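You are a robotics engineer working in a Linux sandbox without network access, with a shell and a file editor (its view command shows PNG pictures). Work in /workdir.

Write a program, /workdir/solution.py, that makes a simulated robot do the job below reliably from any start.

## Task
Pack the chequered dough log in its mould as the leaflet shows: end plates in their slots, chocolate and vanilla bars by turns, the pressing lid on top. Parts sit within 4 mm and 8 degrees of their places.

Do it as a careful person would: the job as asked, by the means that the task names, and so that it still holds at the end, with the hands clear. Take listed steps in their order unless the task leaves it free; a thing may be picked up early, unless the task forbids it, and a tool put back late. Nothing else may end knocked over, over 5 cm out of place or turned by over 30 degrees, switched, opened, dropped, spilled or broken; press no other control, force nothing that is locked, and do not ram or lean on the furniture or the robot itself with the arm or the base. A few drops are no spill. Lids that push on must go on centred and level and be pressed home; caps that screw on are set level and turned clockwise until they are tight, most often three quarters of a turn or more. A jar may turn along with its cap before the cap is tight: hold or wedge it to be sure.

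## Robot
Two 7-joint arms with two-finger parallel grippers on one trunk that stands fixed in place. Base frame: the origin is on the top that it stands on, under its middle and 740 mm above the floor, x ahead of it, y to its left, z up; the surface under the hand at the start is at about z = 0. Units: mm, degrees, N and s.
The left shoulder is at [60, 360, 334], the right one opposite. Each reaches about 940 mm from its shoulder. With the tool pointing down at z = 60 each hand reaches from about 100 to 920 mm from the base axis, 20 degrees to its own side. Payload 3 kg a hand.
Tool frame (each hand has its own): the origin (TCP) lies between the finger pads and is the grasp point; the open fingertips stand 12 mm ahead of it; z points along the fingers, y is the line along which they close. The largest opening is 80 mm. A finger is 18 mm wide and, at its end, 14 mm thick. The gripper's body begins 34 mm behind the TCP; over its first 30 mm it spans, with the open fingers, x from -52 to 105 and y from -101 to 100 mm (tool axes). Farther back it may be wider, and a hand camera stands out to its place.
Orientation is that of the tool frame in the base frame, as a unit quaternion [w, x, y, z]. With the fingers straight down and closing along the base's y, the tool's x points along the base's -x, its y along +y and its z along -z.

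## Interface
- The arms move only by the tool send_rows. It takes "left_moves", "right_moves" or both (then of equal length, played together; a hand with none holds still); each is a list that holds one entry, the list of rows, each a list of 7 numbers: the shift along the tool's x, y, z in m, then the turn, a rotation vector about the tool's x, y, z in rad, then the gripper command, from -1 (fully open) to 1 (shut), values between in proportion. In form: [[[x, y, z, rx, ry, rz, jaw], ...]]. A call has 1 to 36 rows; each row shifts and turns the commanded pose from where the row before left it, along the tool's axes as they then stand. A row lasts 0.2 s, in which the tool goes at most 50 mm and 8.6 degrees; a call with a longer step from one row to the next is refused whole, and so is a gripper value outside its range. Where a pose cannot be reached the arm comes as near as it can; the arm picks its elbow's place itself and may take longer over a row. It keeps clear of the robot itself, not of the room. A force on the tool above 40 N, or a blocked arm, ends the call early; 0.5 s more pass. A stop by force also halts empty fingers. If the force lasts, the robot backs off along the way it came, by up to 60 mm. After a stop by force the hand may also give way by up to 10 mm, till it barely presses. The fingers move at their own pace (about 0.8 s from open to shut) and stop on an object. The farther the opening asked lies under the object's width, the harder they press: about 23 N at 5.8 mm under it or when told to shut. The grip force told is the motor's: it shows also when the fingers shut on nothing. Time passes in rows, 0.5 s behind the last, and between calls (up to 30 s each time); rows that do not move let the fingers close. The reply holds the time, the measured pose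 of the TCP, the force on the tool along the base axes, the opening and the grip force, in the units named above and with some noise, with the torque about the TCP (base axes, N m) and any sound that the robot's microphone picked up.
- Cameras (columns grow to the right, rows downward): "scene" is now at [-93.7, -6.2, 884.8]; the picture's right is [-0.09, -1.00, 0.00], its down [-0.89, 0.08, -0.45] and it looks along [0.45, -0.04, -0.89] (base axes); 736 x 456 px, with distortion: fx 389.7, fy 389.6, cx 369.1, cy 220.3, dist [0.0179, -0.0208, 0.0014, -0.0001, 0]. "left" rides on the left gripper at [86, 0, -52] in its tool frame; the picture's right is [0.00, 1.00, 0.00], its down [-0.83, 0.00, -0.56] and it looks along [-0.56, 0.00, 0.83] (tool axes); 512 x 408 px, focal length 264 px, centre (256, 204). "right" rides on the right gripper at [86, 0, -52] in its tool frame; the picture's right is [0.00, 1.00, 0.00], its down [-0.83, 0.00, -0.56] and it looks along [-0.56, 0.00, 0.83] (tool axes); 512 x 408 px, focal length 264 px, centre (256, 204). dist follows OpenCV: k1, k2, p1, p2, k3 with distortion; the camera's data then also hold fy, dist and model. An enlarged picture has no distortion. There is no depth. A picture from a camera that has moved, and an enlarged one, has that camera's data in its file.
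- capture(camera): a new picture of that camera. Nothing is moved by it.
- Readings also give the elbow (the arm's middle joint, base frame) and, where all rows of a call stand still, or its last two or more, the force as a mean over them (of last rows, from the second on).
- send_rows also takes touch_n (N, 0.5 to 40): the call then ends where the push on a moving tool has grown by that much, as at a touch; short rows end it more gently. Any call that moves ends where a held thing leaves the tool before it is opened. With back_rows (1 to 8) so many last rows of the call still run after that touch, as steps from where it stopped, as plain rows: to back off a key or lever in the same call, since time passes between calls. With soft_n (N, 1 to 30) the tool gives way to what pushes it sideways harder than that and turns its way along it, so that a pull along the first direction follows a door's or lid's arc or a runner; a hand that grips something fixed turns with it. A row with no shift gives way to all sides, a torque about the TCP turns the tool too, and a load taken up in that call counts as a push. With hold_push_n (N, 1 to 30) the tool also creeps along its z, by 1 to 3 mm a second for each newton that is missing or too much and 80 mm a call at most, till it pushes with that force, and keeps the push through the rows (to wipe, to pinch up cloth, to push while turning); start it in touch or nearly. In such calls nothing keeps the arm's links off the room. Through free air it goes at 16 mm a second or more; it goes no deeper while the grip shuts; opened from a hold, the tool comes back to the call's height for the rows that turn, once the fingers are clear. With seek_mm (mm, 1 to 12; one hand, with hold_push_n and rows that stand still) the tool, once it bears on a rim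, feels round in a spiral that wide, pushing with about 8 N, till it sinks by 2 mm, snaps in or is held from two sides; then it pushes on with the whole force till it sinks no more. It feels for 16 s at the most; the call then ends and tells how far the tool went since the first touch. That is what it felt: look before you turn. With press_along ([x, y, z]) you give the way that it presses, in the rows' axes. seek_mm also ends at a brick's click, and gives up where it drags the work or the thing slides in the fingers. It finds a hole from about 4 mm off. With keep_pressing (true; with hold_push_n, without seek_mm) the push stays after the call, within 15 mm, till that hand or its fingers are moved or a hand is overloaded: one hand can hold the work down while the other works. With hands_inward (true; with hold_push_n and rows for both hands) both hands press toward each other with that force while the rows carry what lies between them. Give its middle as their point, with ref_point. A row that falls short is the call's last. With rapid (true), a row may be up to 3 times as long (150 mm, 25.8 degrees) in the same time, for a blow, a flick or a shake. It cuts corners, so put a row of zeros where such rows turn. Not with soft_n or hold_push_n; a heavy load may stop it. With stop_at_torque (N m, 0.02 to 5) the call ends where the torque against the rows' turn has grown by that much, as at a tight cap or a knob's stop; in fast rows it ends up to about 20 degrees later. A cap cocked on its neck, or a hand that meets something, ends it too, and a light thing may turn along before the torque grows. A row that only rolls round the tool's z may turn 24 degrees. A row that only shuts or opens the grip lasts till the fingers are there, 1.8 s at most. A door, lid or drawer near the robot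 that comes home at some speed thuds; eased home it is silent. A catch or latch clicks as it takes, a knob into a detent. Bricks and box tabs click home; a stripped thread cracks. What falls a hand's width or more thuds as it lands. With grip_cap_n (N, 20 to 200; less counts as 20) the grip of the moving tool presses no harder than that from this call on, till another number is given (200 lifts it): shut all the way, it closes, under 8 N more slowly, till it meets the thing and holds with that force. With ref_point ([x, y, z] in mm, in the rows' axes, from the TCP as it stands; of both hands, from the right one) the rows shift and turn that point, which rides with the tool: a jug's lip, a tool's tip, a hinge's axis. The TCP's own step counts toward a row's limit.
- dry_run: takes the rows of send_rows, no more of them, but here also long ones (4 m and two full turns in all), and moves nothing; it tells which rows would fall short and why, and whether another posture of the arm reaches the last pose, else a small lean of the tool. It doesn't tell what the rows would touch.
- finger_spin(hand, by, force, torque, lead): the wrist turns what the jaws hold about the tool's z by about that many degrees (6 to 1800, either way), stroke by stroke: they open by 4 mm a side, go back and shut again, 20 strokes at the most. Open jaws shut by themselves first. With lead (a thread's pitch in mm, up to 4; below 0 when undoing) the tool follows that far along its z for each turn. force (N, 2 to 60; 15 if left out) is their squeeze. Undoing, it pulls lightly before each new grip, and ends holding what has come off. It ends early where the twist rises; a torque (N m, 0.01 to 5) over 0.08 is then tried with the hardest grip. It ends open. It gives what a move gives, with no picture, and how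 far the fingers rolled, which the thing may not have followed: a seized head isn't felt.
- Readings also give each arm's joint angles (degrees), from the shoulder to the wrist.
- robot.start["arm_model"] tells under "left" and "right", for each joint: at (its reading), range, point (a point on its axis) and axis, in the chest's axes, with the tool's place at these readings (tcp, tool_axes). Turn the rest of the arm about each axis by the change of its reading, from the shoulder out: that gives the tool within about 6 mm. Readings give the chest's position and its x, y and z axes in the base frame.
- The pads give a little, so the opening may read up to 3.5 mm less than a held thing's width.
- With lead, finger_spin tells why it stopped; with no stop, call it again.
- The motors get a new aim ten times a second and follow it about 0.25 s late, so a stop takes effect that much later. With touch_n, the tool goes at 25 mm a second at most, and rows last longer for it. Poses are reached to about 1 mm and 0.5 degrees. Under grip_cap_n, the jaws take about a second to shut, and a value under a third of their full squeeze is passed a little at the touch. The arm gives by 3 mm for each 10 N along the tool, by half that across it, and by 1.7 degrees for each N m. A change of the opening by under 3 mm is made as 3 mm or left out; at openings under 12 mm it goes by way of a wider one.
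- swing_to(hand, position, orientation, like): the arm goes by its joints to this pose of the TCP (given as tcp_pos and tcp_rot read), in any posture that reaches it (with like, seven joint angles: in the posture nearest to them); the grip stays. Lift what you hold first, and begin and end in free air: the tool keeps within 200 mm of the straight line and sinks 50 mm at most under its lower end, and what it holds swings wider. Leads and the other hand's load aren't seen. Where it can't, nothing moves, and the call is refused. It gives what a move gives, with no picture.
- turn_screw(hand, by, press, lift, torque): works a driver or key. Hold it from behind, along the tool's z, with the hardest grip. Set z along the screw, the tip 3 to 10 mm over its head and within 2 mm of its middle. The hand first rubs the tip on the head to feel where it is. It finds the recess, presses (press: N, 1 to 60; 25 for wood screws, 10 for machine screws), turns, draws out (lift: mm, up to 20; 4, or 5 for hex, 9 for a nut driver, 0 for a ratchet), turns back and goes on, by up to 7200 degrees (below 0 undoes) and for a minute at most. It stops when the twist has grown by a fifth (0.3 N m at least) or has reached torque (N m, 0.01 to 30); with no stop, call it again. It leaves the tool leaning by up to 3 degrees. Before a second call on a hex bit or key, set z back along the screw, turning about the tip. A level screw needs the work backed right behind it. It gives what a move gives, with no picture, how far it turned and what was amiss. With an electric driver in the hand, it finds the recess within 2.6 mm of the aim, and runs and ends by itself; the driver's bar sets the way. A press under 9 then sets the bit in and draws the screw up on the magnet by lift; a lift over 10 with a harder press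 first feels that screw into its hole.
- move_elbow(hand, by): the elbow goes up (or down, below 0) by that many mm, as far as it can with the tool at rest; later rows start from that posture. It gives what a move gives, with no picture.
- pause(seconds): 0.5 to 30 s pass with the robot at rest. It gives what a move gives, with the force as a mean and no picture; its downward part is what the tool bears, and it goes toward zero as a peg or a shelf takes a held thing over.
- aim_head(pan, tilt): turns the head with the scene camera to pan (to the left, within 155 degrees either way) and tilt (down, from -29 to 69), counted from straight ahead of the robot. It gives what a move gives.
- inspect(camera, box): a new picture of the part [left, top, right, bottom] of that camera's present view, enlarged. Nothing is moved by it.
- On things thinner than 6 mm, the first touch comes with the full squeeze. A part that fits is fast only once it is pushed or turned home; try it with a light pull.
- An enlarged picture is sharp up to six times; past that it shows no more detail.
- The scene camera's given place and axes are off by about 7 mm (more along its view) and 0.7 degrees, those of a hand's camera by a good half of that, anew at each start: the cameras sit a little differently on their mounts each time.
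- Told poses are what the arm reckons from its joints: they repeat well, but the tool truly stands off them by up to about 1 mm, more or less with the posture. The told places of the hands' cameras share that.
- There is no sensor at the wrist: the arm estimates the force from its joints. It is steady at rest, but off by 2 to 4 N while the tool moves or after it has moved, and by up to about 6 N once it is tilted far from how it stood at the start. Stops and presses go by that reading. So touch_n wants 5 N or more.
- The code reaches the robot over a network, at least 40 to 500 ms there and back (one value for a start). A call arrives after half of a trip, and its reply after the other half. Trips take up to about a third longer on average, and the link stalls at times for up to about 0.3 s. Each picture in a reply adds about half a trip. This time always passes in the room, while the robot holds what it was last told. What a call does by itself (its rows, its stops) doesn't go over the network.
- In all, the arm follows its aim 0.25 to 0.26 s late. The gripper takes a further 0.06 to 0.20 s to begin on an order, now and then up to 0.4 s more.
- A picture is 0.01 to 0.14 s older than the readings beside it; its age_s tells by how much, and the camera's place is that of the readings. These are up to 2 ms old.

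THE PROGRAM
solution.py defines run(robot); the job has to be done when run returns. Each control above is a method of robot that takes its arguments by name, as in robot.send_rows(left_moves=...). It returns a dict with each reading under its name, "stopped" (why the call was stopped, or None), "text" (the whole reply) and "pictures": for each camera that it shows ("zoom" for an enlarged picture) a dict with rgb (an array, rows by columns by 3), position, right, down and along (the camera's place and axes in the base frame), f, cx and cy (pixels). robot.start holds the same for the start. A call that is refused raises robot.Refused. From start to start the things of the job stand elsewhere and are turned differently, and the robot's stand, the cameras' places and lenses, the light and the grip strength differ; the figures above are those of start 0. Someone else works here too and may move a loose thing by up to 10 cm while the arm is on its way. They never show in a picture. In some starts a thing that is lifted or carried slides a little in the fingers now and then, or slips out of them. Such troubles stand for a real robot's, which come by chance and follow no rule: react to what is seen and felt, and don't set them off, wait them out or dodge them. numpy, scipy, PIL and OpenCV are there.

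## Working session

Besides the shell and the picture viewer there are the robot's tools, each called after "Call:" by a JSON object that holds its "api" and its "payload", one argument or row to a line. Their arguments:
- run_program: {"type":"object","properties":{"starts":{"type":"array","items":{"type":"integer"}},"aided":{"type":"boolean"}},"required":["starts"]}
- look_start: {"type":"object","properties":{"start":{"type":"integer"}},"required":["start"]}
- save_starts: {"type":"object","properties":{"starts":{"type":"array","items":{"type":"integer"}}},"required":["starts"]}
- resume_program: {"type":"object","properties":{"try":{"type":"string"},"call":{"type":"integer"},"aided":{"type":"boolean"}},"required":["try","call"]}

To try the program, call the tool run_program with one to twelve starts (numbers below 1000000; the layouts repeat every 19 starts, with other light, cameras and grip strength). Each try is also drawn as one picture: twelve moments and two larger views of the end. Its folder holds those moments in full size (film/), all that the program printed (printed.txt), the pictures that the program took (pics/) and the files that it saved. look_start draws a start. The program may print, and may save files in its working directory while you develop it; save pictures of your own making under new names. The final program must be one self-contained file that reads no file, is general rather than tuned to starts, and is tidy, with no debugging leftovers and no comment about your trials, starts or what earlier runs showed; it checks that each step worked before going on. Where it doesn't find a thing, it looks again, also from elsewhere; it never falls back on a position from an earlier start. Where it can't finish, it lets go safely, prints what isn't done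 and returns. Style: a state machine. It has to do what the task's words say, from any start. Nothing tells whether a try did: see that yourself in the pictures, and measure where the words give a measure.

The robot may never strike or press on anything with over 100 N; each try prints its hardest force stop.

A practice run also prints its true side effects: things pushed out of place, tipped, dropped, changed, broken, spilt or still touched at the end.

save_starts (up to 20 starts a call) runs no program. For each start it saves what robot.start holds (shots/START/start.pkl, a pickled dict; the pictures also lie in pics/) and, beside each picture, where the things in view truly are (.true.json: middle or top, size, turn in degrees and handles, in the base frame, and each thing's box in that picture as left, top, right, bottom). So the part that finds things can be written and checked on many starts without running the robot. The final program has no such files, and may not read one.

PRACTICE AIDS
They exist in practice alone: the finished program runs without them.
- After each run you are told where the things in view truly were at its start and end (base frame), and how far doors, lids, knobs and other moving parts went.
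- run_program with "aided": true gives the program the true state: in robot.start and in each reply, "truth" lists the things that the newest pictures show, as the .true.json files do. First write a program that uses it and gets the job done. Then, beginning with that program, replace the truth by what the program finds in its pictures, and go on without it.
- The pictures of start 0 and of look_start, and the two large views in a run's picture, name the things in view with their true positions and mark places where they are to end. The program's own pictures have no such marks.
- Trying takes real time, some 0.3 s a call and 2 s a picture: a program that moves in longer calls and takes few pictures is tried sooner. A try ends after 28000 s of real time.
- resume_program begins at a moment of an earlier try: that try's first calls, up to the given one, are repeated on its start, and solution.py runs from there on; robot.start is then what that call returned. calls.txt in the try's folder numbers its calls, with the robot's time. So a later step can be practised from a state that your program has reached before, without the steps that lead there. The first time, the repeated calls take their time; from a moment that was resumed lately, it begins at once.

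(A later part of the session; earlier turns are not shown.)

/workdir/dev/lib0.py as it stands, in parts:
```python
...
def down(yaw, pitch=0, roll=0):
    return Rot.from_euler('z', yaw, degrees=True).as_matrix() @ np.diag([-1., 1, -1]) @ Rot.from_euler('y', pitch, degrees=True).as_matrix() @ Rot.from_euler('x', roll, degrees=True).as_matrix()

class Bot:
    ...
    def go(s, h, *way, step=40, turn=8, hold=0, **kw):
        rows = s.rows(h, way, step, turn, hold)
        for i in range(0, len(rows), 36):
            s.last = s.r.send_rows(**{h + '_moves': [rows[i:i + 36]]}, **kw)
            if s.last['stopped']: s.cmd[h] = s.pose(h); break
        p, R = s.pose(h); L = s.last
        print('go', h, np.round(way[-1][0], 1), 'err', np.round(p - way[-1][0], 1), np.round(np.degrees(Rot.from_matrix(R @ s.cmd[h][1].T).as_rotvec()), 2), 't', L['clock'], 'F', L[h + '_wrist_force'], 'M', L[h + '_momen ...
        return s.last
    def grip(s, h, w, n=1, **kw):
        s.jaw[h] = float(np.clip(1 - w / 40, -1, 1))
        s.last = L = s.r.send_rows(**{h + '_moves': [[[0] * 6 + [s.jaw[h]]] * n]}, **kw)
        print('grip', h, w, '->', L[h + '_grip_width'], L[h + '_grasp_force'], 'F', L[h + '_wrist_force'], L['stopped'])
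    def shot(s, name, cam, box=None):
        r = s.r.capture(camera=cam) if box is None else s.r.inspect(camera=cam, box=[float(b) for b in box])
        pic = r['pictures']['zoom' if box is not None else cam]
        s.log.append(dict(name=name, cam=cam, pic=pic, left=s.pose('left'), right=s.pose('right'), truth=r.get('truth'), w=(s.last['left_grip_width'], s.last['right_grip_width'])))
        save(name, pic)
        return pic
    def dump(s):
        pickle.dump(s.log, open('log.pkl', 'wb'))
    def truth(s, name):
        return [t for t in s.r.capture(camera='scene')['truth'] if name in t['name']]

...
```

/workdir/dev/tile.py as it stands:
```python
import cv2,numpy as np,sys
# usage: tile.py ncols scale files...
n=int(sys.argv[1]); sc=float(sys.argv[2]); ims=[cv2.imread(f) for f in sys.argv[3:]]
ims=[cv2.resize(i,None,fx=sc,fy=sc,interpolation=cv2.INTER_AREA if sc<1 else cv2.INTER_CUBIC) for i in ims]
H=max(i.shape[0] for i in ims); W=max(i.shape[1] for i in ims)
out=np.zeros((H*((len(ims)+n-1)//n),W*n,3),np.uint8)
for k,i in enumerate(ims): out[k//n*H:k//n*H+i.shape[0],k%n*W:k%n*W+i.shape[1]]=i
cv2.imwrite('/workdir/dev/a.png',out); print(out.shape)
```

Call:
{"api": "run_program", "payload": {
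  "starts": [0],
  "aided": true
}}

```text
start 0: the program ran to its end; ended at 61 s after 56 calls; force stops 0; side effects: chequer vanilla broken; picture: runs/006_start0/film.png
truly, at the start (base frame, mm): chocolate dough bar middle [262.0, 254.0, 19.0], turned -74.0 degrees; vanilla dough bar middle [292.0, -94.0, 19.0], turned -18.0 degrees; chocolate dough bar middle [319.0, 328.0, 19.0], turned -94.0 degrees; vanilla dough bar middle [274.0, -172.0, 19.0], turned -4.0 degrees; chocolate dough bar middle [372.0, 232.0, 19.0], turned -180.0 degrees; vanilla dough bar middle [271.0, -226.0, 19.0], turned -4.0 degrees; chocolate dough bar middle [419.0, 321.0, 19.0], turned -94.0 degrees; vanilla dough bar middle [259.0, -312.0, 19.0], turned 88.0 degrees; chocolate dough bar middle [488.0, 198.0, 18.0], turned 99.0 degrees; end plate middle [379.0, -261.0, 51.0], turned -94.0 degrees; end plate middle [439.0, -265.0, 51.0], turned -94.0 degrees; pressing lid middle [418.0, -175.0, 28.0], turned 167.0 degrees; leaflet middle [656.0, 74.0, 133.0], turned -91.0 degrees; dough bar board middle [369.0, 324.0, 5.0], turned -94.0 degrees; log mould middle [370.0, 50.0, 43.0], turned -90.0 degrees; mould parts board middle [342.0, -203.0, 12.0], turned -94.0 degrees
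truly, at the end (base frame, mm): chocolate dough bar middle [262.0, 254.0, 19.0], turned -74.0 degrees; vanilla dough bar middle [292.0, -94.0, 19.0], turned -18.0 degrees; chocolate dough bar middle [319.0, 328.0, 19.0], turned -94.0 degrees; vanilla dough bar middle [370.0, 52.0, 29.0], turned 90.0 degrees; chocolate dough bar middle [372.0, 232.0, 19.0], turned -180.0 degrees; vanilla dough bar middle [271.0, -226.0, 19.0], turned -4.0 degrees; chocolate dough bar middle [419.0, 321.0, 19.0], turned -94.0 degrees; vanilla dough bar middle [259.0, -312.0, 19.0], turned 88.0 degrees; chocolate dough bar middle [488.0, 198.0, 18.0], turned 99.0 degrees; end plate middle [370.0, -14.0, 61.0], turned 180.0 degrees; log mould middle [370.0, 50.0, 43.0], turned -90.0 degrees; leaflet middle [656.0, 74.0, 133.0], turned -91.0 degrees; mould parts board middle [342.0, -203.0, 12.0], turned -94.0 degrees; dough bar board middle [369.0, 324.0, 5.0], turned -94.0 degrees
 -18.0, 'tilt': 0, 'foot_top_z': [10.0, 28.0]}, {'name': 'vanilla dough bar', 'centre': [371.0, 52.0, 137.0], 'size': [120.0, 18.0, 18.0], 'yaw': 90.0, 'tilt': 2, 'foot_top_z': [127.0, 147.0]}, {'name': 'vanilla dough bar', 'centre': [271.0, -226.0, 19.0], 'size': [120.0, 18.0, 18.0], 'yaw': -4.0, 'tilt': 0, 'foot_top_z': [10.0, 28.0]}, {'name': 'vanilla dough bar', 'centre': [259.0, -312.0, 19.0], 'size': [120.0, 18.0, 18.0], 'yaw': 88.0, 'tilt': 9, 'foot_top_z': [0.0, 37.0]}]
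go right [370  50 130] err [ 0.7 -0.6 -0.8] [ 0.24  0.41 -0.16] t 51.0 F [-0.5, 0.0, 1.5] M [-0.04, 0.01, -0.05] w 6.1 23.0 q [-61.3, -33.1, 115.6, 131.6, 46.8, 43.2, -69.3] 
go right [370  50 100] err [ 0.5 -1.  -0.7] [ 0.24  0.41 -0.16] t 52.7 F [-0.8, -1.0, 0.7] M [0.13, -0.02, 0.09] w 6.1 23.0 q [-65.6, -36.1, 121.1, 130.9, 51.3, 40.9, -72.1] 
go right [370  50  70] err [ 0.3  0.  -0.4] [ 0.24  0.41 -0.16] t 54.5 F [-0.9, 1.7, -0.2] M [-0.24, -0.12, -0.02] w 6.1 22.7 q [-69.4, -39.4, 126.1, 129.6, 55.7, 39.0, -74.7] 
go right [370  50  50] err [ 0.6 -0.2 -0.7] [ 0.24  0.41 -0.16] t 55.9 F [-1.7, -1.3, -0.3] M [0.05, -0.13, -0.02] w 6.0 23.2 q [-71.8, -41.7, 129.1, 128.6, 58.6, 37.8, -76.5] 
go right [370  50  46] err [ 0.5 -0.4  0. ] [ 0.24  0.41 -0.16] t 56.6 F [-2.1, -0.3, 0.5] M [-0.05, -0.15, 0.06] w 6.0 23.1 q [-72.2, -42.1, 129.7, 128.4, 59.1, 37.6, -76.8] 
go right [370  50  38] err [ 1.2 -0.3  3.8] [0. 0. 0.] t 57.8 F [-1.0, -0.7, 1.8] M [-0.04, 0.03, 0.06] w 6.0 23.3 q [-72.7, -42.7, 130.2, 128.1, 59.7, 37.4, -77.2] STOP stopped in row 2 (right hand): the force on the tool changed by as much as was asked; the commanded pose now lies on the row's line, as far along as the tool got
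grip right 24 -> 24.0 0.0 F [-0.9, -0.9, 0.6] None
go right [370  50 150] err [-2.2  0.6  0. ] [ 0.   -0.    0.16] t 60.6 F [-0.7, -0.8, -2.2] M [0.16, 0.04, -0.03] w 24.0 0.1 q [-57.5, -31.1, 111.3, 132.0, 44.0, 44.7, -67.3] 
[{'name': 'vanilla dough bar', 'centre': [292.0, -94.0, 19.0], 'size': [120.0, 18.0, 18.0], 'yaw': -18.0, 'tilt': 0, 'foot_top_z': [10.0, 28.0]}, {'name': 'vanilla dough bar', 'centre': [370.0, 52.0, 29.0], 'size': [120.0, 18.0, 18.0], 'yaw': 90.0, 'tilt': 0, 'foot_top_z': [20.0, 38.0]}, {'name': 'vanilla dough bar', 'centre': [271.0, -226.0, 19.0], 'size': [120.0, 18.0, 18.0], 'yaw': -4.0, 'tilt': 0, 'foot_top_z': [10.0, 28.0]}, {'name': 'vanilla dough bar', 'centre': [259.0, -312.0, 19.0], 'size': [120.0, 18.0, 18.0], 'yaw': 88.0, 'tilt': 9, 'foot_top_z': [0.0, 37.0]}]
```

```bash
cd /workdir/runs/006_start0; cut -c1-330 printed.txt | grep -v "^\[{'name': 'van" | sed 's/ q \[[^]]*\]//' | grep -E "^(go|grip|\[|stop|sound|heard)|sound|heard" | head -48;  python3 ../../dev/tile.py 3 1 p2.png p4.png b0.png b1.png b3.png b5.png
```

```text
go left [400 360 300] err [-0.7 -0.1 -0.4] [ 0.21 -0.09 -0.18] t 1.8 F [1.6, -0.4, -2.1] M [-0.18, 0.16, 0.03] w 80.0 0.1 
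go right [ 379 -261  200] err [ 0.1  0.9 -0.7] [-0.16  0.01  0.11] t 5.5 F [-0.1, -1.2, 1.1] M [0.15, 0.13, -0.09] w 80.0 0.1 
go right [ 379 -261  200] err [ 0.1  0.8 -0.4] [-0.   -0.   -0.13] t 6.7 F [-0.1, -1.2, 1.0] M [0.16, 0.13, -0.08] w 80.0 0.1 
go right [ 379.5 -261.   200. ] err [-0.4  0.8 -0.5] [-0.   -0.   -0.13] t 7.7 F [-0.1, -1.2, 1.0] M [0.16, 0.13, -0.08] w 80.0 0.1 
go right [ 380 -261  200] err [ 0.1  0.8 -0.4] [-0.   -0.   -0.13] t 8.7 F [-0.9, -1.5, 0.9] M [0.17, 0.05, -0.13] w 80.0 0.1 
go right [ 380.5 -261.   200. ] err [-0.4  0.8 -0.4] [-0.   -0.   -0.13] t 9.6 F [-1.0, -1.5, 0.8] M [0.17, 0.05, -0.13] w 80.0 0.0 
go right [ 380.5 -260.5  200. ] err [-0.4  0.3 -0.4] [-0.   -0.   -0.13] t 10.7 F [-1.0, -1.5, 0.8] M [0.17, 0.04, -0.13] w 80.0 0.0 
go right [ 380.5 -260.   200. ] err [-0.4 -0.2 -0.4] [-0.   -0.   -0.13] t 11.6 F [-1.0, -1.5, 0.8] M [0.16, 0.05, -0.13] w 80.0 0.2 
go right [ 379 -261  200] err [ 0.2  0.9 -0.2] [-0.   -0.   -0.13] t 12.6 F [-0.7, -1.5, 0.4] M [0.16, 0.07, -0.12] w 80.0 0.0 
grip right 30 -> 30.4 0.0 F [-0.5, -1.7, -0.7] None
go right [ 379 -261   84] err [ 0.5  0.4 -0.6] [ 0.01  0.16 -0.13] t 15.9 F [-1.0, -1.5, 1.5] M [0.08, -0.15, -0.04] w 30.4 0.0 
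grip right 0 -> 4.7 22.8 F [-0.8, -1.8, 1.3] None
go right [ 379 -261  130] err [-0.2  0.1 -0.2] [-0.   -0.   -0.13] t 18.8 F [-0.6, 1.1, -0.9] M [-0.13, -0.1, -0.09] w 4.7 23.2 
go right [370.  -14.5 200. ] err [-0.5  0.3 -0.6] [-0.   -0.11  0.  ] t 22.4 F [0.1, -2.0, -2.5] M [0.11, 0.05, 0.0] w 4.7 22.7 
[{'name': 'end plate', 'centre': [370.0, -14.0, 167.0], 'size': [65.0, 5.0, 82.0], 'yaw': 180.0, 'tilt': 0, 'foot_top_z': [126.0, 208.0]}, {'name': 'end plate', 'centre': [439.0, -265.0, 51.0], 'size': [65.0, 5.0, 82.0], 'yaw': -94.0, 'tilt': 0, 'foot_top_z': [10.0, 92.0]}]
go right [370.  -14.5 166. ] err [0.  0.2 0. ] [-0.   -0.11  0.11] t 23.7 F [-2.4, -1.2, 0.3] M [0.1, -0.19, 0.08] w 4.7 23.0 
[{'name': 'end plate', 'centre': [370.0, -14.0, 133.0], 'size': [65.0, 5.0, 82.0], 'yaw': 180.0, 'tilt': 0, 'foot_top_z': [92.0, 174.0]}, {'name': 'end plate', 'centre': [439.0, -265.0, 51.0], 'size': [65.0, 5.0, 82.0], 'yaw': -94.0, 'tilt': 0, 'foot_top_z': [10.0, 92.0]}]
go right [370.  -14.5 160. ] err [-0.2  0.1 -0.5] [-0.   -0.11  0.11] t 25.1 F [-0.2, -1.3, 1.7] M [0.11, 0.11, 0.07] w 4.7 23.2 
go right [370.  -14.5 156. ] err [-0.2  0.4 -0.2] [-0.   -0.11  0.11] t 25.9 F [-1.7, -1.6, 1.4] M [0.15, -0.07, 0.17] w 4.7 22.4 
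go right [370.  -14.5 150. ] err [-0.1  0.3 -0.1] [-0.   -0.11  0.11] t 26.9 F [-0.8, -1.0, 0.8] M [0.09, -0.04, 0.01] w 4.7 23.1 
go right [370.  -14.5 130. ] err [ 0.   0.7 -0.5] [-0.   -0.11  0.11] t 28.4 F [-1.1, -1.5, 0.5] M [0.06, -0.03, -0.03] w 4.7 22.9 
go right [370.  -14.5 100. ] err [ 0.4  0.6 -0.6] [-0.   -0.11  0.11] t 30.6 F [-0.8, -1.2, 1.6] M [0.01, -0.01, 0.1] w 4.7 23.2 
go right [370.  -14.5  90. ] err [0.4 0.7 3.5] [0. 0. 0.] t 31.9 F [-0.1, -0.8, 2.7] M [-0.06, 0.09, -0.01] w 4.7 23.0 STOP stopped in row 3 (right hand): the force on the tool changed by as much as was asked; the commanded pose now lies on the row's line, as far along as the tool go
stopped in row 3 (right hand): the force on the tool changed by as much as was asked; the commanded pose now lies on the row's line, as far along as the tool got
[{'name': 'end plate', 'centre': [370.0, -14.0, 61.0], 'size': [65.0, 5.0, 82.0], 'yaw': 180.0, 'tilt': 0, 'foot_top_z': [20.0, 102.0]}, {'name': 'end plate', 'centre': [439.0, -265.0, 51.0], 'size': [65.0, 5.0, 82.0], 'yaw': -94.0, 'tilt': 0, 'foot_top_z': [10.0, 92.0]}]
grip right 20 -> 19.7 0.1 F [0.1, -0.7, 2.2] None
go right [370.  -14.5 200. ] err [-0.3 -0.8  0.3] [ 0.11 -0.11  0.  ] t 34.1 F [0.0, -1.0, -1.1] M [-0.02, 0.02, -0.03] w 19.7 0.0 
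[{'name': 'end plate', 'centre': [370.0, -14.0, 61.0], 'size': [65.0, 5.0, 82.0], 'yaw': 180.0, 'tilt': 0, 'foot_top_z': [20.0, 102.0]}, {'name': 'end plate', 'centre': [439.0, -265.0, 51.0], 'size': [65.0, 5.0, 82.0], 'yaw': -94.0, 'tilt': 0, 'foot_top_z': [10.0, 92.0]}]
go right [ 274 -172  200] err [-0.5  0.1 -0.3] [ 0.35  0.22 -0.36] t 36.1 F [-0.8, 0.1, 0.6] M [-0.08, 0.03, -0.15] w 19.7 0.0 
grip right 36 -> 35.7 0.0 F [-0.6, -0.4, 0.2] None
go right [ 274 -172   33] err [-0.8  0.1 -0.4] [ 0.12  0.23 -0.24] t 40.9 F [-0.9, 0.1, 0.6] M [-0.03, 0.04, 0.04] w 35.7 0.0 
grip right 17 -> 17.3 1.5 F [-0.7, 0.3, 0.5] None
grip right 14 -> 24.0 0.1 F [-0.8, 0.2, 0.4] stopped in row 1 (right hand): the held thing left the tool; the commanded pose is now the measured one
grip right 0 -> 7.1 22.9 F [-0.8, 0.4, 0.4] None
go right [ 274 -172   60] err [-0.7  0.2 -0.5] [ 0.12  0.23 -0.24] t 45.9 F [0.7, -0.2, -2.3] M [-0.11, 0.1, 0.03] w 6.1 23.3 
go right [370  50 150] err [ 1.   0.3 -0.1] [ 0.24  0.41 -0.  ] t 49.8 F [-2.7, -2.4, -1.4] M [0.15, -0.23, -0.09] w 6.1 22.6 
go right [370  50 130] err [ 0.7 -0.6 -0.8] [ 0.24  0.41 -0.16] t 51.0 F [-0.5, 0.0, 1.5] M [-0.04, 0.01, -0.05] w 6.1 23.0 
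go right [370  50 100] err [ 0.5 -1.  -0.7] [ 0.24  0.41 -0.16] t 52.7 F [-0.8, -1.0, 0.7] M [0.13, -0.02, 0.09] w 6.1 23.0 
go right [370  50  70] err [ 0.3  0.  -0.4] [ 0.24  0.41 -0.16] t 54.5 F [-0.9, 1.7, -0.2] M [-0.24, -0.12, -0.02] w 6.1 22.7 
go right [370  50  50] err [ 0.6 -0.2 -0.7] [ 0.24  0.41 -0.16] t 55.9 F [-1.7, -1.3, -0.3] M [0.05, -0.13, -0.02] w 6.0 23.2 
go right [370  50  46] err [ 0.5 -0.4  0. ] [ 0.24  0.41 -0.16] t 56.6 F [-2.1, -0.3, 0.5] M [-0.05, -0.15, 0.06] w 6.0 23.1 
go right [370  50  38] err [ 1.2 -0.3  3.8] [0. 0. 0.] t 57.8 F [-1.0, -0.7, 1.8] M [-0.04, 0.03, 0.06] w 6.0 23.3 STOP stopped in row 2 (right hand): the force on the tool changed by as much as was asked; the commanded pose now lies on the row's line, as far along as the tool go
grip right 24 -> 24.0 0.0 F [-0.9, -0.9, 0.6] None
go right [370  50 150] err [-2.2  0.6  0. ] [ 0.   -0.    0.16] t 60.6 F [-0.7, -0.8, -2.2] M [0.16, 0.04, -0.03] w 24.0 0.1 
(816, 1536, 3)
```

View /workdir/dev/a.png

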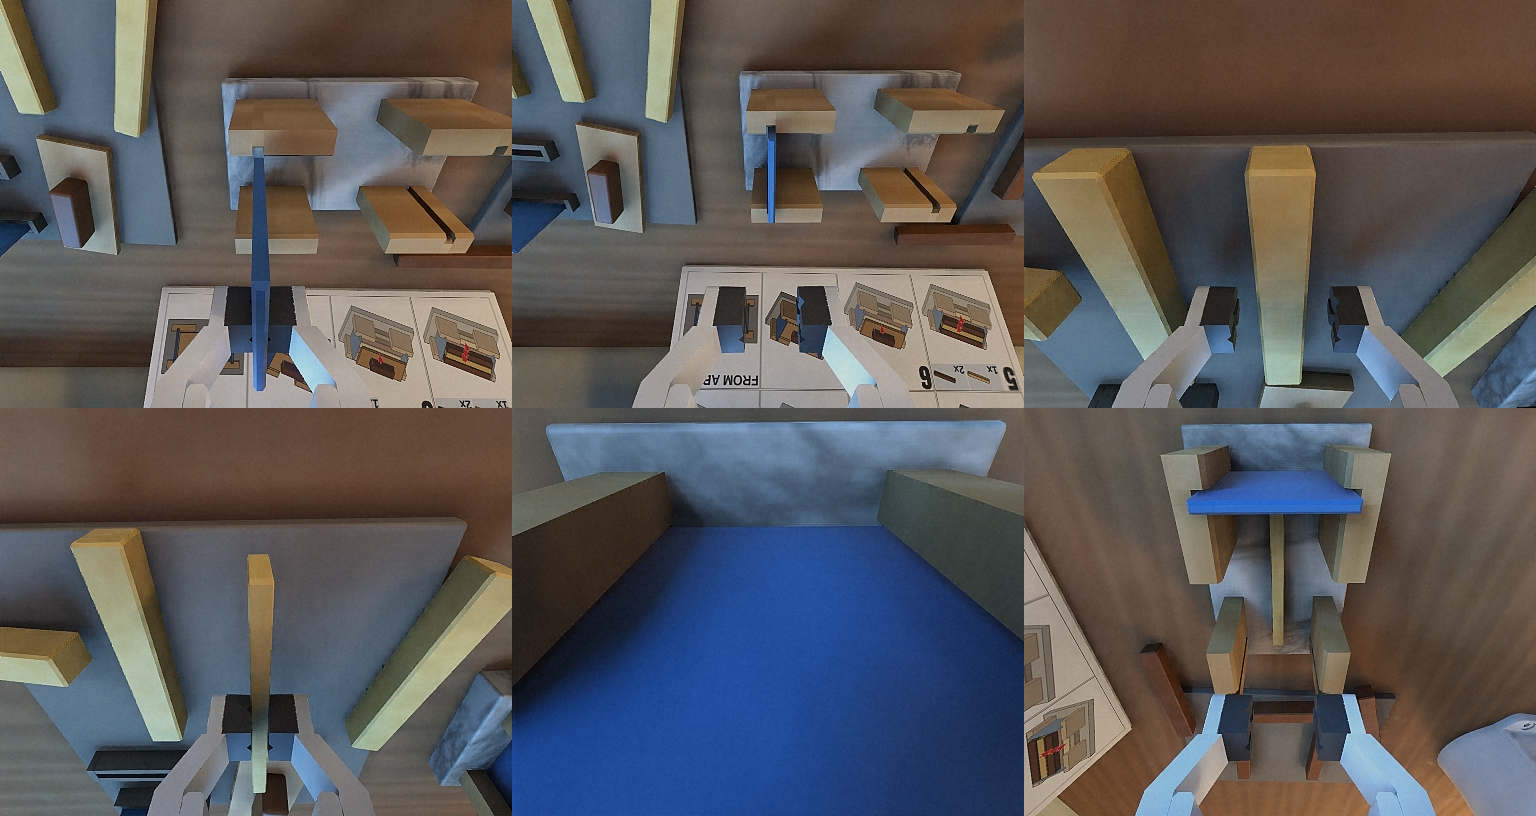

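```bash
cd /workdir; cat > dev/e4.py <<'EOF'
def run(robot):
    b = Bot(robot)
    T = robot.start['truth']
    b.go('left', ([400, 360, 300], down(-45)))
    b.go('right', ([420, -250, 358], down(0)))
    for h, name, ws in (('right', 'vanilla', (17, 16.5, 16, 15.5)), ('left', 'chocolate', (16.5, 16, 15, 14, 13))):
        bars = [t for t in T if name in t['name']]
        bars = sorted([t for t in bars if t['tilt'] == 0], key=lambda t: -t['centre'][0])
        for t, w in zip(bars, ws):
            x, y, z = t['centre']; yaw = (t['yaw'] + 135) % 180 - 135 if h == 'left' else (t['yaw'] + 45) % 180 - 45
            print('=====', name, w, t['centre'])
            b.go(h, ([x, y, 150], down(yaw)))
            b.grip(h, 30)
            b.go(h, ([x, y, 60], None), ([x, y, z + 13], None), step=20, hold=1)
            b.shot('%s%g_0' % (name, w), h, (192, 10, 320, 112))
            b.grip(h, w)
            b.grip(h, w, 3)
            b.go(h, ([x, y, 50], None), step=10)
            b.go(h, ([x, y, 100], None), ([x + 80, y, 130], None), ([x, y, 100], None), step=40, hold=1)
            print('TRUTH', [(u['centre'], u['tilt']) for u in b.truth(name) if u['centre'][2] > 40])
            b.go(h, ([x, y, z + 13.5], None), step=15, hold=1)
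            b.grip(h, 30)
            b.shot('%s%g_1' % (name, w), h, (192, 10, 320, 112))
            b.go(h, ([x, y, 150], None))
        b.go(h, ([420, 300 if h == 'left' else -300, 300], None))
    b.dump()
EOF
cat dev/lib0.py dev/e4.py > solution.py
```

```text
(no output)
```

Call:
{"api": "run_program", "payload": {
  "starts": [7],
  "aided": true
}}

```text
start 7: the program ran to its end; ended at 127 s after 108 calls; force stops 3, the hardest at 54 N; side effects: chequer vanilla broken; picture: runs/007_start7/film.png
truly, at the start (base frame, mm): chocolate dough bar middle [267.0, 396.0, 19.0], turned -93.0 degrees; vanilla dough bar middle [297.0, -79.0, 19.0], turned 2.0 degrees; chocolate dough bar middle [317.0, 393.0, 19.0], turned -93.0 degrees; vanilla dough bar middle [299.0, -132.0, 19.0], turned 2.0 degrees; chocolate dough bar middle [367.0, 391.0, 19.0], turned -93.0 degrees; vanilla dough bar middle [274.0, -190.0, 19.0], turned -175.0 degrees; chocolate dough bar middle [433.0, 405.0, 19.0], turned -118.0 degrees; vanilla dough bar middle [280.0, -268.0, 19.0], turned -128.0 degrees; chocolate dough bar middle [512.0, 263.0, 9.0], turned -104.0 degrees; end plate middle [412.0, -210.0, 51.0], turned -88.0 degrees; end plate middle [472.0, -208.0, 51.0], turned -88.0 degrees; pressing lid middle [436.0, -99.0, 28.0], turned 2.0 degrees; leaflet middle [654.0, 65.0, 133.0], turned -93.0 degrees; dough bar board middle [367.0, 391.0, 5.0], turned -93.0 degrees; mould parts board middle [370.0, -156.0, 12.0], turned -88.0 degrees; log mould middle [370.0, 100.0, 43.0], turned -90.0 degrees
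truly, at the end (base frame, mm): chocolate dough bar middle [267.0, 396.0, 19.0], turned -93.0 degrees; vanilla dough bar middle [298.0, -81.0, 19.0], turned 2.0 degrees; chocolate dough bar middle [317.0, 393.0, 19.0], turned -93.0 degrees; vanilla dough bar middle [301.0, -135.0, 19.0], turned 2.0 degrees; chocolate dough bar middle [368.0, 390.0, 19.0], turned -93.0 degrees; vanilla dough bar middle [274.0, -191.0, 19.0], turned -176.0 degrees; chocolate dough bar middle [433.0, 405.0, 19.0], turned -118.0 degrees; vanilla dough bar middle [277.0, -265.0, 15.0], turned -126.0 degrees; chocolate dough bar middle [512.0, 263.0, 9.0], turned -104.0 degrees; end plate middle [414.0, -211.0, 51.0], turned -87.0 degrees; end plate middle [474.0, -208.0, 51.0], turned -87.0 degrees; pressing lid middle [436.0, -100.0, 28.0], turned 3.0 degrees; mould parts board middle [371.0, -158.0, 12.0], turned -87.0 degrees; barrel cap middle [360.0, -460.0, 13.0], turned -90.0 degrees; press piston middle [360.0, -560.0, 12.0], turned -90.0 degrees
F [0.1, -1.1, 1.8] M [0.06, 0.13, 0.1] w 30.2 0.0 q [38.8, -43.5, -63.3, 173.7, -58.1, 46.7, -61.8] 
grip left 15 -> 15.1 0.1 F [0.0, -1.1, 1.8] None
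grip left 15 -> 15.1 0.1 F [0.1, -1.1, 1.8] None
go left [317. 393.  50.] err [ 16.7  -0.3 118.1] [ 0.16 -0.    0.08] t 105.7 F [-0.6, -0.5, 0.4] M [0.13, 0.01, -0.05] w 15.1 0.1 q [36.8, -48.1, -59.3, 173.6, -55.0, 51.6, -63.1] 
go left [317. 393. 100.] err [ 17.   -0.8 118.1] [ 0.24 -0.09  0.08] t 108.1 F [0.6, -1.7, 0.7] M [0.27, -0.03, 0.1] w 15.1 0.1 q [35.2, -57.7, -50.9, 171.3, -47.4, 63.4, -65.1] 
TRUTH []
go left [317.  393.   32.5] err [ 16.3  -0.2 118. ] [ 0.16 -0.    0.  ] t 110.0 F [-0.8, -0.6, 1.7] M [0.04, -0.22, 0.13] w 15.1 0.1 q [38.5, -44.1, -63.3, 173.8, -58.2, 47.2, -61.8] 
grip left 30 -> 30.2 0.0 F [-0.8, -0.6, 1.5] None
go left [317. 393. 150.] err [ 16.3  -0.8 118.2] [ 0.24 -0.09  0.08] t 112.3 F [1.3, -1.8, 0.4] M [0.22, 0.26, 0.01] w 30.2 0.0 q [35.9, -63.4, -43.9, 167.3, -40.8, 72.8, -66.1] 
===== chocolate 14 [267.0, 396.0, 19.0]
go left [267. 396. 150.] err [ 16.8  -0.9 117.7] [ 0.24 -0.25  0.  ] t 113.2 F [0.7, 0.5, 2.3] M [-0.02, 0.0, 0.02] w 30.2 0.1 q [29.4, -77.6, -40.4, 173.9, -40.0, 82.1, -67.5] 
grip left 30 -> 30.2 0.1 F [0.7, 0.4, 1.9] None
go left [267. 396.  32.] err [ 1.680e+01 -1.000e-01  2.214e+02] [-0.   -0.16  0.08] t 114.8 F [-0.4, -0.4, 1.6] M [0.06, -0.14, 0.0] w 30.2 0.0 q [39.1, -87.1, -51.3, 173.7, -51.3, 91.0, -58.7] 
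grip left 14 -> 14.3 0.1 F [0.3, 0.2, 2.0] None
grip left 14 -> 14.3 0.1 F [0.4, 0.3, 2.0] None
go left [267. 396.  50.] err [ 17.   -0.4 221.4] [ 0.16 -0.17  0.08] t 118.0 F [-0.7, 0.8, 0.4] M [-0.05, -0.08, -0.04] w 14.3 0.1 q [38.2, -84.8, -46.3, 172.1, -46.3, 90.3, -60.4] 
go left [267. 396. 100.] err [ 17.   -0.4 221.6] [ 0.16 -0.17  0.08] t 120.4 F [0.3, -1.2, 1.9] M [0.06, 0.1, -0.03] w 14.3 0.1 q [41.9, -84.1, -39.0, 165.8, -39.2, 95.2, -60.0] 
TRUTH []
go left [267.  396.   32.5] err [ 16.7  -0.6 221.7] [ 0.08 -0.08  0.08] t 122.3 F [-0.2, -0.2, 1.1] M [0.02, -0.09, 0.0] w 14.3 0.1 q [39.0, -86.6, -50.8, 173.7, -50.8, 90.7, -58.9] 
grip left 30 -> 30.2 0.0 F [-0.1, -0.2, 1.1] None
go left [267. 396. 150.] err [ 16.2  -0.8 221.9] [ 0.07 -0.25  0.08] t 124.6 F [0.3, -0.2, 0.0] M [0.11, 0.08, -0.15] w 30.2 0.1 q [44.5, -81.7, -33.2, 158.9, -33.6, 99.3, -60.0] 
go left [420 300 300] err [ 16.5  -0.4 221.2] [ 0.08 -0.08  0.08] t 127.1 F [-1.5, -0.8, 1.8] M [0.03, -0.18, -0.11] w 30.2 0.1 q [65.3, -42.6, -36.3, 119.8, -24.0, 96.3, -58.8]
```

```bash
cd /workdir/runs/007_start7; sed -E 's/ M \[[^]]*\]//; s/\] \[[^]]*\] t/] t/' printed.txt | cut -c1-300 | grep -E "^(grip.* 1[0-9.]* ->|=====|TRUTH)|STOP" | head -44; grep -n -m3 "err \[ *[0-9-]*[0-9][0-9]\.\|err \[.* 1[0-9][0-9]\.[0-9]\]" printed.txt | cut -c1-300
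```

```text
===== vanilla 17 [299.0, -132.0, 19.0]
grip right 17 -> 17.4 1.9 F [-0.4, -1.1, 1.2] None
grip right 17 -> 17.4 2.2 F [-0.2, -1.2, 1.3] None
TRUTH []
===== vanilla 16.5 [297.0, -79.0, 19.0]
grip right 16.5 -> 16.8 1.1 F [-0.7, 0.5, 1.5] None
grip right 16.5 -> 17.0 2.0 F [-0.8, 0.6, 1.6] None
TRUTH []
===== vanilla 16 [280.0, -268.0, 19.0]
go right [ 280. -268.   32.] err [ 4.5 32.9  6.9] t 40.2 F [-0.2, -0.8, 1.6] w 30.0 0.0 q [-33.5, -78.5, 110.4, 170.3, 108.0, 75.3, -67.0] STOP stopped in row 8 (right hand): the force on the tool passed its limit at 40 N (the readings are from after the stop); the commanded pose is now the measured
grip right 16 -> 16.2 0.3 F [0.0, 0.2, 2.2] None
grip right 16 -> 16.0 0.0 F [-0.3, 0.3, 2.1] None
TRUTH []
go right [ 280.  -268.    32.5] err [ 1.1  2.6 -3.2] t 46.8 F [-1.3, -0.7, 0.7] w 16.0 0.2 q [-56.8, -40.7, 113.9, 169.5, 101.2, 37.9, -83.5] STOP stopped in row 5 (right hand): the force on the tool passed its limit at 54 N (the readings are from after the stop); the commanded pose is now the measu
===== vanilla 15.5 [274.0, -190.0, 19.0]
go right [ 274. -190.   32.] err [ 1.9  2.3 -9.6] t 52.8 F [-1.0, -1.8, 2.5] w 30.0 0.0 q [-51.5, -39.9, 118.6, 163.5, 97.4, 34.3, -30.4] STOP stopped in row 4 (right hand): the force on the tool passed its limit at 40 N (the readings are from after the stop); the commanded pose is now the measured 
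grip right 15.5 -> 14.9 5.5 F [0.8, -1.2, 1.8] None
grip right 15.5 -> 14.9 4.9 F [0.7, -1.1, 2.2] None
TRUTH [([255.0, -546.0, 42.0], 0)]
===== chocolate 16.5 [433.0, 405.0, 19.0]
grip left 16.5 -> 16.6 1.6 F [0.7, -0.8, 0.7] None
grip left 16.5 -> 16.8 1.8 F [0.8, -0.9, 0.8] None
TRUTH [([433.0, 405.0, 87.0], 0)]
===== chocolate 16 [367.0, 391.0, 19.0]
grip left 16 -> 16.4 2.2 F [2.5, 0.5, 2.2] None
grip left 16 -> 16.4 2.2 F [2.5, 0.6, 2.4] None
TRUTH [([367.0, 389.0, 87.0], 0)]
===== chocolate 15 [317.0, 393.0, 19.0]
grip left 15 -> 15.1 0.1 F [0.0, -1.1, 1.8] None
grip left 15 -> 15.1 0.1 F [0.1, -1.1, 1.8] None
TRUTH []
===== chocolate 14 [267.0, 396.0, 19.0]
grip left 14 -> 14.3 0.1 F [0.3, 0.2, 2.0] None
grip left 14 -> 14.3 0.1 F [0.4, 0.3, 2.0] None
TRUTH []
77:go left [317. 393. 150.] err [17.  -0.6 -0.4] [ 0.24 -0.09  0.  ] t 101.0 F [0.1, -1.1, 1.9] M [0.06, 0.12, 0.09] w 30.2 0.1 q [38.7, -43.5, -63.4, 173.7, -58.1, 46.6, -61.8] 
79:go left [317. 393.  32.] err [ 17.   -0.5 117.6] [ 0.16 -0.    0.08] t 102.5 F [0.1, -1.1, 1.8] M [0.06, 0.13, 0.1] w 30.2 0.0 q [38.8, -43.5, -63.3, 173.7, -58.1, 46.7, -61.8] 
82:go left [317. 393.  50.] err [ 16.7  -0.3 118.1] [ 0.16 -0.    0.08] t 105.7 F [-0.6, -0.5, 0.4] M [0.13, 0.01, -0.05] w 15.1 0.1 q [36.8, -48.1, -59.3, 173.6, -55.0, 51.6, -63.1] 
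```

```bash
cd /workdir; cat > dev/kin.py <<'EOF'
def unit(v):
    v = np.asarray(v, float)
    return v / np.linalg.norm(v, axis=-1, keepdims=True)


def dot(a, b):
    return np.sum(a * b, axis=-1)


def turn(axis, degrees):
    """Rotation matrix (or a stack of them) about an axis."""
    return Rot.from_rotvec(np.radians(degrees)[..., None] * np.asarray(axis, float)).as_matrix()


def apply(R, v):
    return np.einsum('...ij,...j->...i', R, v)


def angle_about(axis, a, b):
    """The turn about an axis that takes direction a to direction b."""
    return np.degrees(np.arctan2(dot(axis, np.cross(a, b)), dot(a, b) - dot(axis, a) * dot(axis, b)))


def two_turns(w1, w2, a, b, sign):
    """Angles about the square axes w2, then w1, that take vector a to vector b."""
    s, t = dot(w1, b), dot(w2, a)
    with np.errstate(invalid='ignore'):
        u = sign * np.sqrt(dot(a, a) - s * s - t * t)
    c = s[..., None] * w1 + t[..., None] * w2 + u[..., None] * np.cross(w1, w2)
    return angle_about(w1, c, b), angle_about(w2, a, c)


class Kinematics:
    """Forward and inverse kinematics of one arm, from the robot's own description."""

    def __init__(self, model, chest):
        self.at = np.array(model['at'], float)
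        self.low, self.high = np.array(model['range'], float).T
        self.point = np.array(model['point'], float) + chest
        self.axis = unit(model['axis'])
        self.tcp = np.array(model['tcp'], float) + chest
        self.tool = Rot.from_matrix(np.array(model['tool_axes'], float).T).as_matrix()

    def forward(self, q):
        """Joint points, joint axes, TCP and tool axes for a stack of postures."""
        q = np.atleast_2d(q)
        R, t = np.tile(np.eye(3), (len(q), 1, 1)), np.zeros((len(q), 3))
        points, axes = [], []
        for j in range(7):
            points.append(R @ self.point[j] + t)
            axes.append(R @ self.axis[j])
            R = R @ turn(self.axis[j], q[:, j] - self.at[j])
            t = points[-1] - R @ self.point[j]
        return np.stack(points, 1), np.stack(axes, 1), R @ self.tcp + t, R @ self.tool

    def postures(self, p, R, step=3.0):
        """All postures within the joint ranges that reach a pose, one for each step of the last joint."""
        w, (S, E, W, F) = self.axis, self.point[[1, 3, 5, 6]]
        d7 = np.arange(self.low[6], self.high[6], step) - self.at[6]
        G = R @ self.tool.T @ turn(w[6], -d7)
        wrist = p + R @ self.tool.T @ (F - self.tcp) + G @ (W - F)
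        a, b = np.linalg.norm(S - E), np.linalg.norm(W - E)
        cosine = (a * a + b * b - dot(wrist - S, wrist - S)) / (2 * a * b)
        ok = np.abs(cosine) < 1
        d7, G, wrist = d7[ok], G[ok], wrist[ok]
        if not len(d7):
            return np.zeros((0, 7))
        now = angle_about(w[3], S - E, W - E)
        d4 = np.sign(now) * np.degrees(np.arccos(cosine[ok])) - now
        R4 = turn(w[3], d4)
        shoulder = E - W + apply(R4.swapaxes(1, 2), S - E)
        found = []
        for flip in (1, -1):
            d5, d6 = two_turns(w[4], w[5], apply(G.swapaxes(1, 2), S - wrist), shoulder, flip)
            rest = G @ (R4 @ turn(w[4], np.nan_to_num(d5)) @ turn(w[5], np.nan_to_num(d6))).swapaxes(1, 2)
            for side in (1, -1):
                d1, d2 = two_turns(w[0], w[1], w[2], rest @ w[2], side)
                first = turn(w[0], np.nan_to_num(d1)) @ turn(w[1], np.nan_to_num(d2))
                d3 = angle_about(w[2], w[1], first.swapaxes(1, 2) @ rest @ w[1])
                found.append(np.stack([d1, d2, d3, d4, d5, d6, d7], 1) + self.at)
        middle = (self.low + self.high) / 2
        q = (np.concatenate(found) - middle + 180) % 360 - 180 + middle
        return q[self.slack(q) > 0]

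    def slack(self, q):
        """Degrees to the nearest joint limit."""
        return np.minimum(q - self.low, self.high - q).min(-1)

    def follow(self, q, poses):
        """Postures that follow a chain of near poses with the least joint motion, for a stack of first postures."""
        q, chain = np.atleast_2d(q).astype(float), []
        for p, R in poses:
            for _ in range(3):
                points, axes, tcp, tool = self.forward(q)
                miss = np.hstack([(p - tcp) / 300, Rot.from_matrix(R @ tool.swapaxes(1, 2)).as_rotvec()])
                J = np.concatenate([np.cross(axes, tcp[:, None] - points) / 300, axes], 2)
                step = J @ np.linalg.solve(J.swapaxes(1, 2) @ J + 1e-4 * np.eye(6), miss[..., None])
                q = q + np.degrees(step[..., 0])
            chain.append(q)
        return np.array(chain)
EOF
cat > dev/t1.py <<'EOF'
exec(open('dev/lib0.py').read()); exec(open('dev/kin.py').read())
import re,json,time
np.set_printoptions(precision=1,suppress=True,linewidth=200)
d=pickle.load(open('shots/0/start.pkl','rb'))
K={h:Kinematics(d['arm_model'][h],np.array(d['chest position'])) for h in('left','right')}
prev=None
for l in open('runs/006_start0/printed.txt'):
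    m=re.match(r'go (\w+) \[([^]]*)\] err \[([^]]*)\].* q (\[[^]]*\])',l)
    if m and m[1]=='right':
        p=np.array(m[2].split(),float)+np.array(m[3].split(),float);q=np.array(eval(m[4]));k=K[m[1]]
        _,_,t,R=k.forward(q)
        if prev is not None and np.linalg.norm(t[0]-prev[1])>15:
            rv=Rot.from_matrix(prev[2].T@R[0]).as_rotvec()
            qq=k.follow(prev[0],[(prev[1]+(t[0]-prev[1])*s,prev[2]@Rot.from_rotvec(rv*s).as_matrix()) for s in np.linspace(0,1,30)[1:]])[-1,0]
            print(p,t[0]-p,q,'pred-actual',qq-q,'elbow',k.forward(q)[0][0,3])
        prev=q,t[0],R[0]
k=K['right'];t0=time.time();Q=k.postures(np.array([300,-200,50.]),down(20));print(time.time()-t0,len(Q),np.abs(k.forward(Q)[2]-[300,-200,50]).max(),np.abs(k.forward(Q)[3]-down(20)).max())
for p in ([216,-363,30],[216,-363,130],[260,-400,30],[260,-400,130],[320,-400,30],[320,-400,130]):
    Q=k.postures(np.array(p,float),down(0),10);Q=Q[k.slack(Q)>4];print(p);print(Q[Q[:,4]>0])
EOF
python3 dev/t1.py
```

```text
[ 379.5 -260.6   83.4] [0.1 0.4 0.3] [ 30.9   0.7 -13.3 167.3   1.   12.  -69.4] pred-actual [ 0.3  0.  -0.3 -0.   0.   0.  -0. ] elbow [ 141.9 -333.2  649.1]
[ 378.8 -260.9  129.8] [-0.3 -0.3 -0.1] [ 28.5 -10.9 -13.  168.1  -6.2  22.7 -64.4] pred-actual [ 0.  -0.  -0.1 -0.  -0.   0.   0. ] elbow [  85.6 -367.3  659.6]
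[369.5 -14.2 199.4] [-0.1  0.4  0.1] [ 29.4  -2.3  18.9 143.2   1.1  38.9  47.4] pred-actual [ 4.8  0.1 -4.8  0.  -0.3 -0.   0.2] elbow [ 103.7 -304.8  653. ]
[370.  -14.3 166. ] [-0.4 -0.4 -0.3] [ 29.2   2.3  18.8 144.2  -1.5  33.6  49.1] pred-actual [ 0.1 -0.  -0.1  0.   0.  -0.  -0. ] elbow [ 126.1 -292.7  646.7]
[370.  -13.8 129.5] [-0.2  0.1  0.2] [ 29.5   7.9  18.  144.4  -5.3  28.1  51.9] pred-actual [-0.  0.  0. -0. -0.  0.  0.] elbow [ 152.8 -278.3  636.3]
[370.4 -13.9  99.4] [ 0.2 -0.5  0.1] [ 30.4  12.8  16.3 144.1  -9.   23.8  54.5] pred-actual [-0.  0.  0. -0. -0.  0.  0.] elbow [ 175.2 -265.7  624.7]
[369.7 -15.3 200.3] [ 0.1 -0.6 -0.1] [ 28.6  -2.6  19.5 143.4   1.3  39.   47.1] pred-actual [ 0.5  0.  -0.5  0.  -0.  -0.   0. ] elbow [ 102.4 -305.6  653.3]
[ 273.5 -171.9  199.7] [ 0.1 -0.1  0.3] [ 21.8 -39.   25.5 173.8  23.2  44.6  29.5] pred-actual [  9.9   1.9 -12.8   0.6 -11.4  -2.1   7.9] elbow [ -84.2 -379.5  626.5]
[ 273.2 -171.9   32.6] [-0.4 -0.1 -0.2] [-43.6 -44.  113.  163.7  95.2  40.2 -15.6] pred-actual [  77.8   56.4 -119.3    5.4 -145.5  -42.2   98.2] elbow [ -63.5 -137.7  539. ]
[ 273.3 -171.8   59.5] [-0.  -0.8  0. ] [-36.2 -40.8 103.5 166.4  87.3  39.7 -10.8] pred-actual [ 0.1 -0.3 -0.  -0.   0.1  0.3 -0. ] elbow [ -71.1 -164.8  560.7]
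[371.   50.3 149.9] [-0.1 -0.2 -0.2] [-58.2 -31.3 111.7 131.7  44.   44.8 -67.5] pred-actual [ 4.  -7.2 -4.9 -1.   8.   5.1 -4.8] elbow [  24.8 -158.   588.3]
[370.7  49.4 129.2] [-0.1 -0.4  0.1] [-61.3 -33.1 115.6 131.6  46.8  43.2 -69.3] pred-actual [ 0. -0. -0. -0.  0.  0. -0.] elbow [  28.  -146.8  579.4]
[370.5  49.   99.3] [ 0.2 -0.   0. ] [-65.6 -36.1 121.1 130.9  51.3  40.9 -72.1] pred-actual [-0.  0.  0.  0. -0. -0.  0.] elbow [  33.1 -130.   564.3]
[370.3  50.   69.6] [-0.2  0.3 -0. ] [-69.4 -39.4 126.1 129.6  55.7  39.  -74.7] pred-actual [-0.   0.   0.   0.  -0.1 -0.   0. ] elbow [  38.5 -113.7  547.4]
[370.6  49.8  49.3] [ 0.4 -0.2  0.4] [-71.8 -41.7 129.1 128.6  58.6  37.8 -76.5] pred-actual [-0.1  0.   0.1  0.  -0.1 -0.   0. ] elbow [  43.  -103.5  535.4]
[367.8  50.6 150. ] [ 0.5 -0.1  0.6] [-57.5 -31.1 111.3 132.   44.   44.7 -67.3] pred-actual [ 0. -0. -0. -0.  0.  0. -0.] elbow [  23.3 -159.5  589.2]
0.002681732177734375 112 0.06411072996894518 3.635334545599483e-15
[216, -363, 30]
[[  10.9   13.7   -0.5  166.6  159.4    0.4 -149. ]
 [  16.2   13.4   -2.2  167.6  153.     1.1 -139. ]
 [  23.    13.    -5.4  168.9  146.7    2.2 -129. ]]
[216, -363, 130]
[[  45.5  -15.3  -36.   170.   157.7  -24.1 -149. ]
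 [-134.5   15.3  144.   170.   157.7  -24.1 -149. ]]
[260, -400, 30]
[[-144.2  -13.9  158.3  169.3  113.6    5.6  -99. ]
 [  -9.    16.8    6.9  158.8  156.5   -5.  -159. ]
 [  -7.5   16.4    8.2  159.9  149.2   -4.5 -149. ]
 [  -5.3   15.8    8.6  161.4  141.9   -3.8 -139. ]
 [  -1.7   15.1    7.5  163.   134.6   -2.8 -129. ]
 [   4.5   14.3    3.9  164.9  127.3   -1.2 -119. ]
 [  15.6   13.6   -4.6  167.   120.1    1.2 -109. ]
 [  35.8   13.9  -21.7  169.3  113.6    5.6  -99. ]]
[260, -400, 130]
[[  61.7  -11.6  -63.8  161.7  155.2  -25.6 -159. ]
 [  67.5  -15.5  -67.   162.9  147.3  -27.1 -149. ]
 [-118.3   11.6  116.2  161.7  155.2  -25.6 -159. ]
 [-112.5   15.5  113.   162.9  147.3  -27.1 -149. ]]
[320, -400, 30]
[[ 158.4  -21.2 -154.5  152.9  130.8  -11.9 -129. ]
 [ 155.5  -21.1 -150.2  154.9  122.   -12.2 -119. ]
 [ 151.7  -21.2 -145.4  157.2  113.   -12.9 -109. ]
 [ 145.4  -22.2 -138.6  159.6  103.1  -14.8  -99. ]
 [ -84.6  -54.4  111.4  167.1  101.9   50.6  -69. ]
 [ -68.6  -89.3  114.4  169.5  113.9   85.   -59. ]
 [ -14.7   21.6   12.8  148.3  155.8  -11.5 -159. ]
 [ -16.8   21.5   17.1  149.5  147.6  -11.6 -149. ]
 [ -19.1   21.4   21.3  151.1  139.3  -11.7 -139. ]
 [ -21.6   21.2   25.5  152.9  130.8  -11.9 -129. ]
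 [ -24.5   21.1   29.8  154.9  122.   -12.2 -119. ]
 [ -28.3   21.2   34.6  157.2  113.   -12.9 -109. ]
 [ -34.6   22.2   41.4  159.6  103.1  -14.8  -99. ]
 [  95.4   54.4  -68.6  167.1  101.9   50.6  -69. ]
 [ 111.4   89.3  -65.6  169.5  113.9   85.   -59. ]
 [  -4.4   14.    13.8  167.1   78.1   -3.4  -69. ]
 [ -15.2   14.    22.8  169.5   66.1   -5.9  -59. ]]
[320, -400, 130]
[[ 103.3  -12.  -104.3  150.8  155.   -28.5 -159. ]
 [ -76.7   12.    75.7  150.8  155.   -28.5 -159. ]]
```

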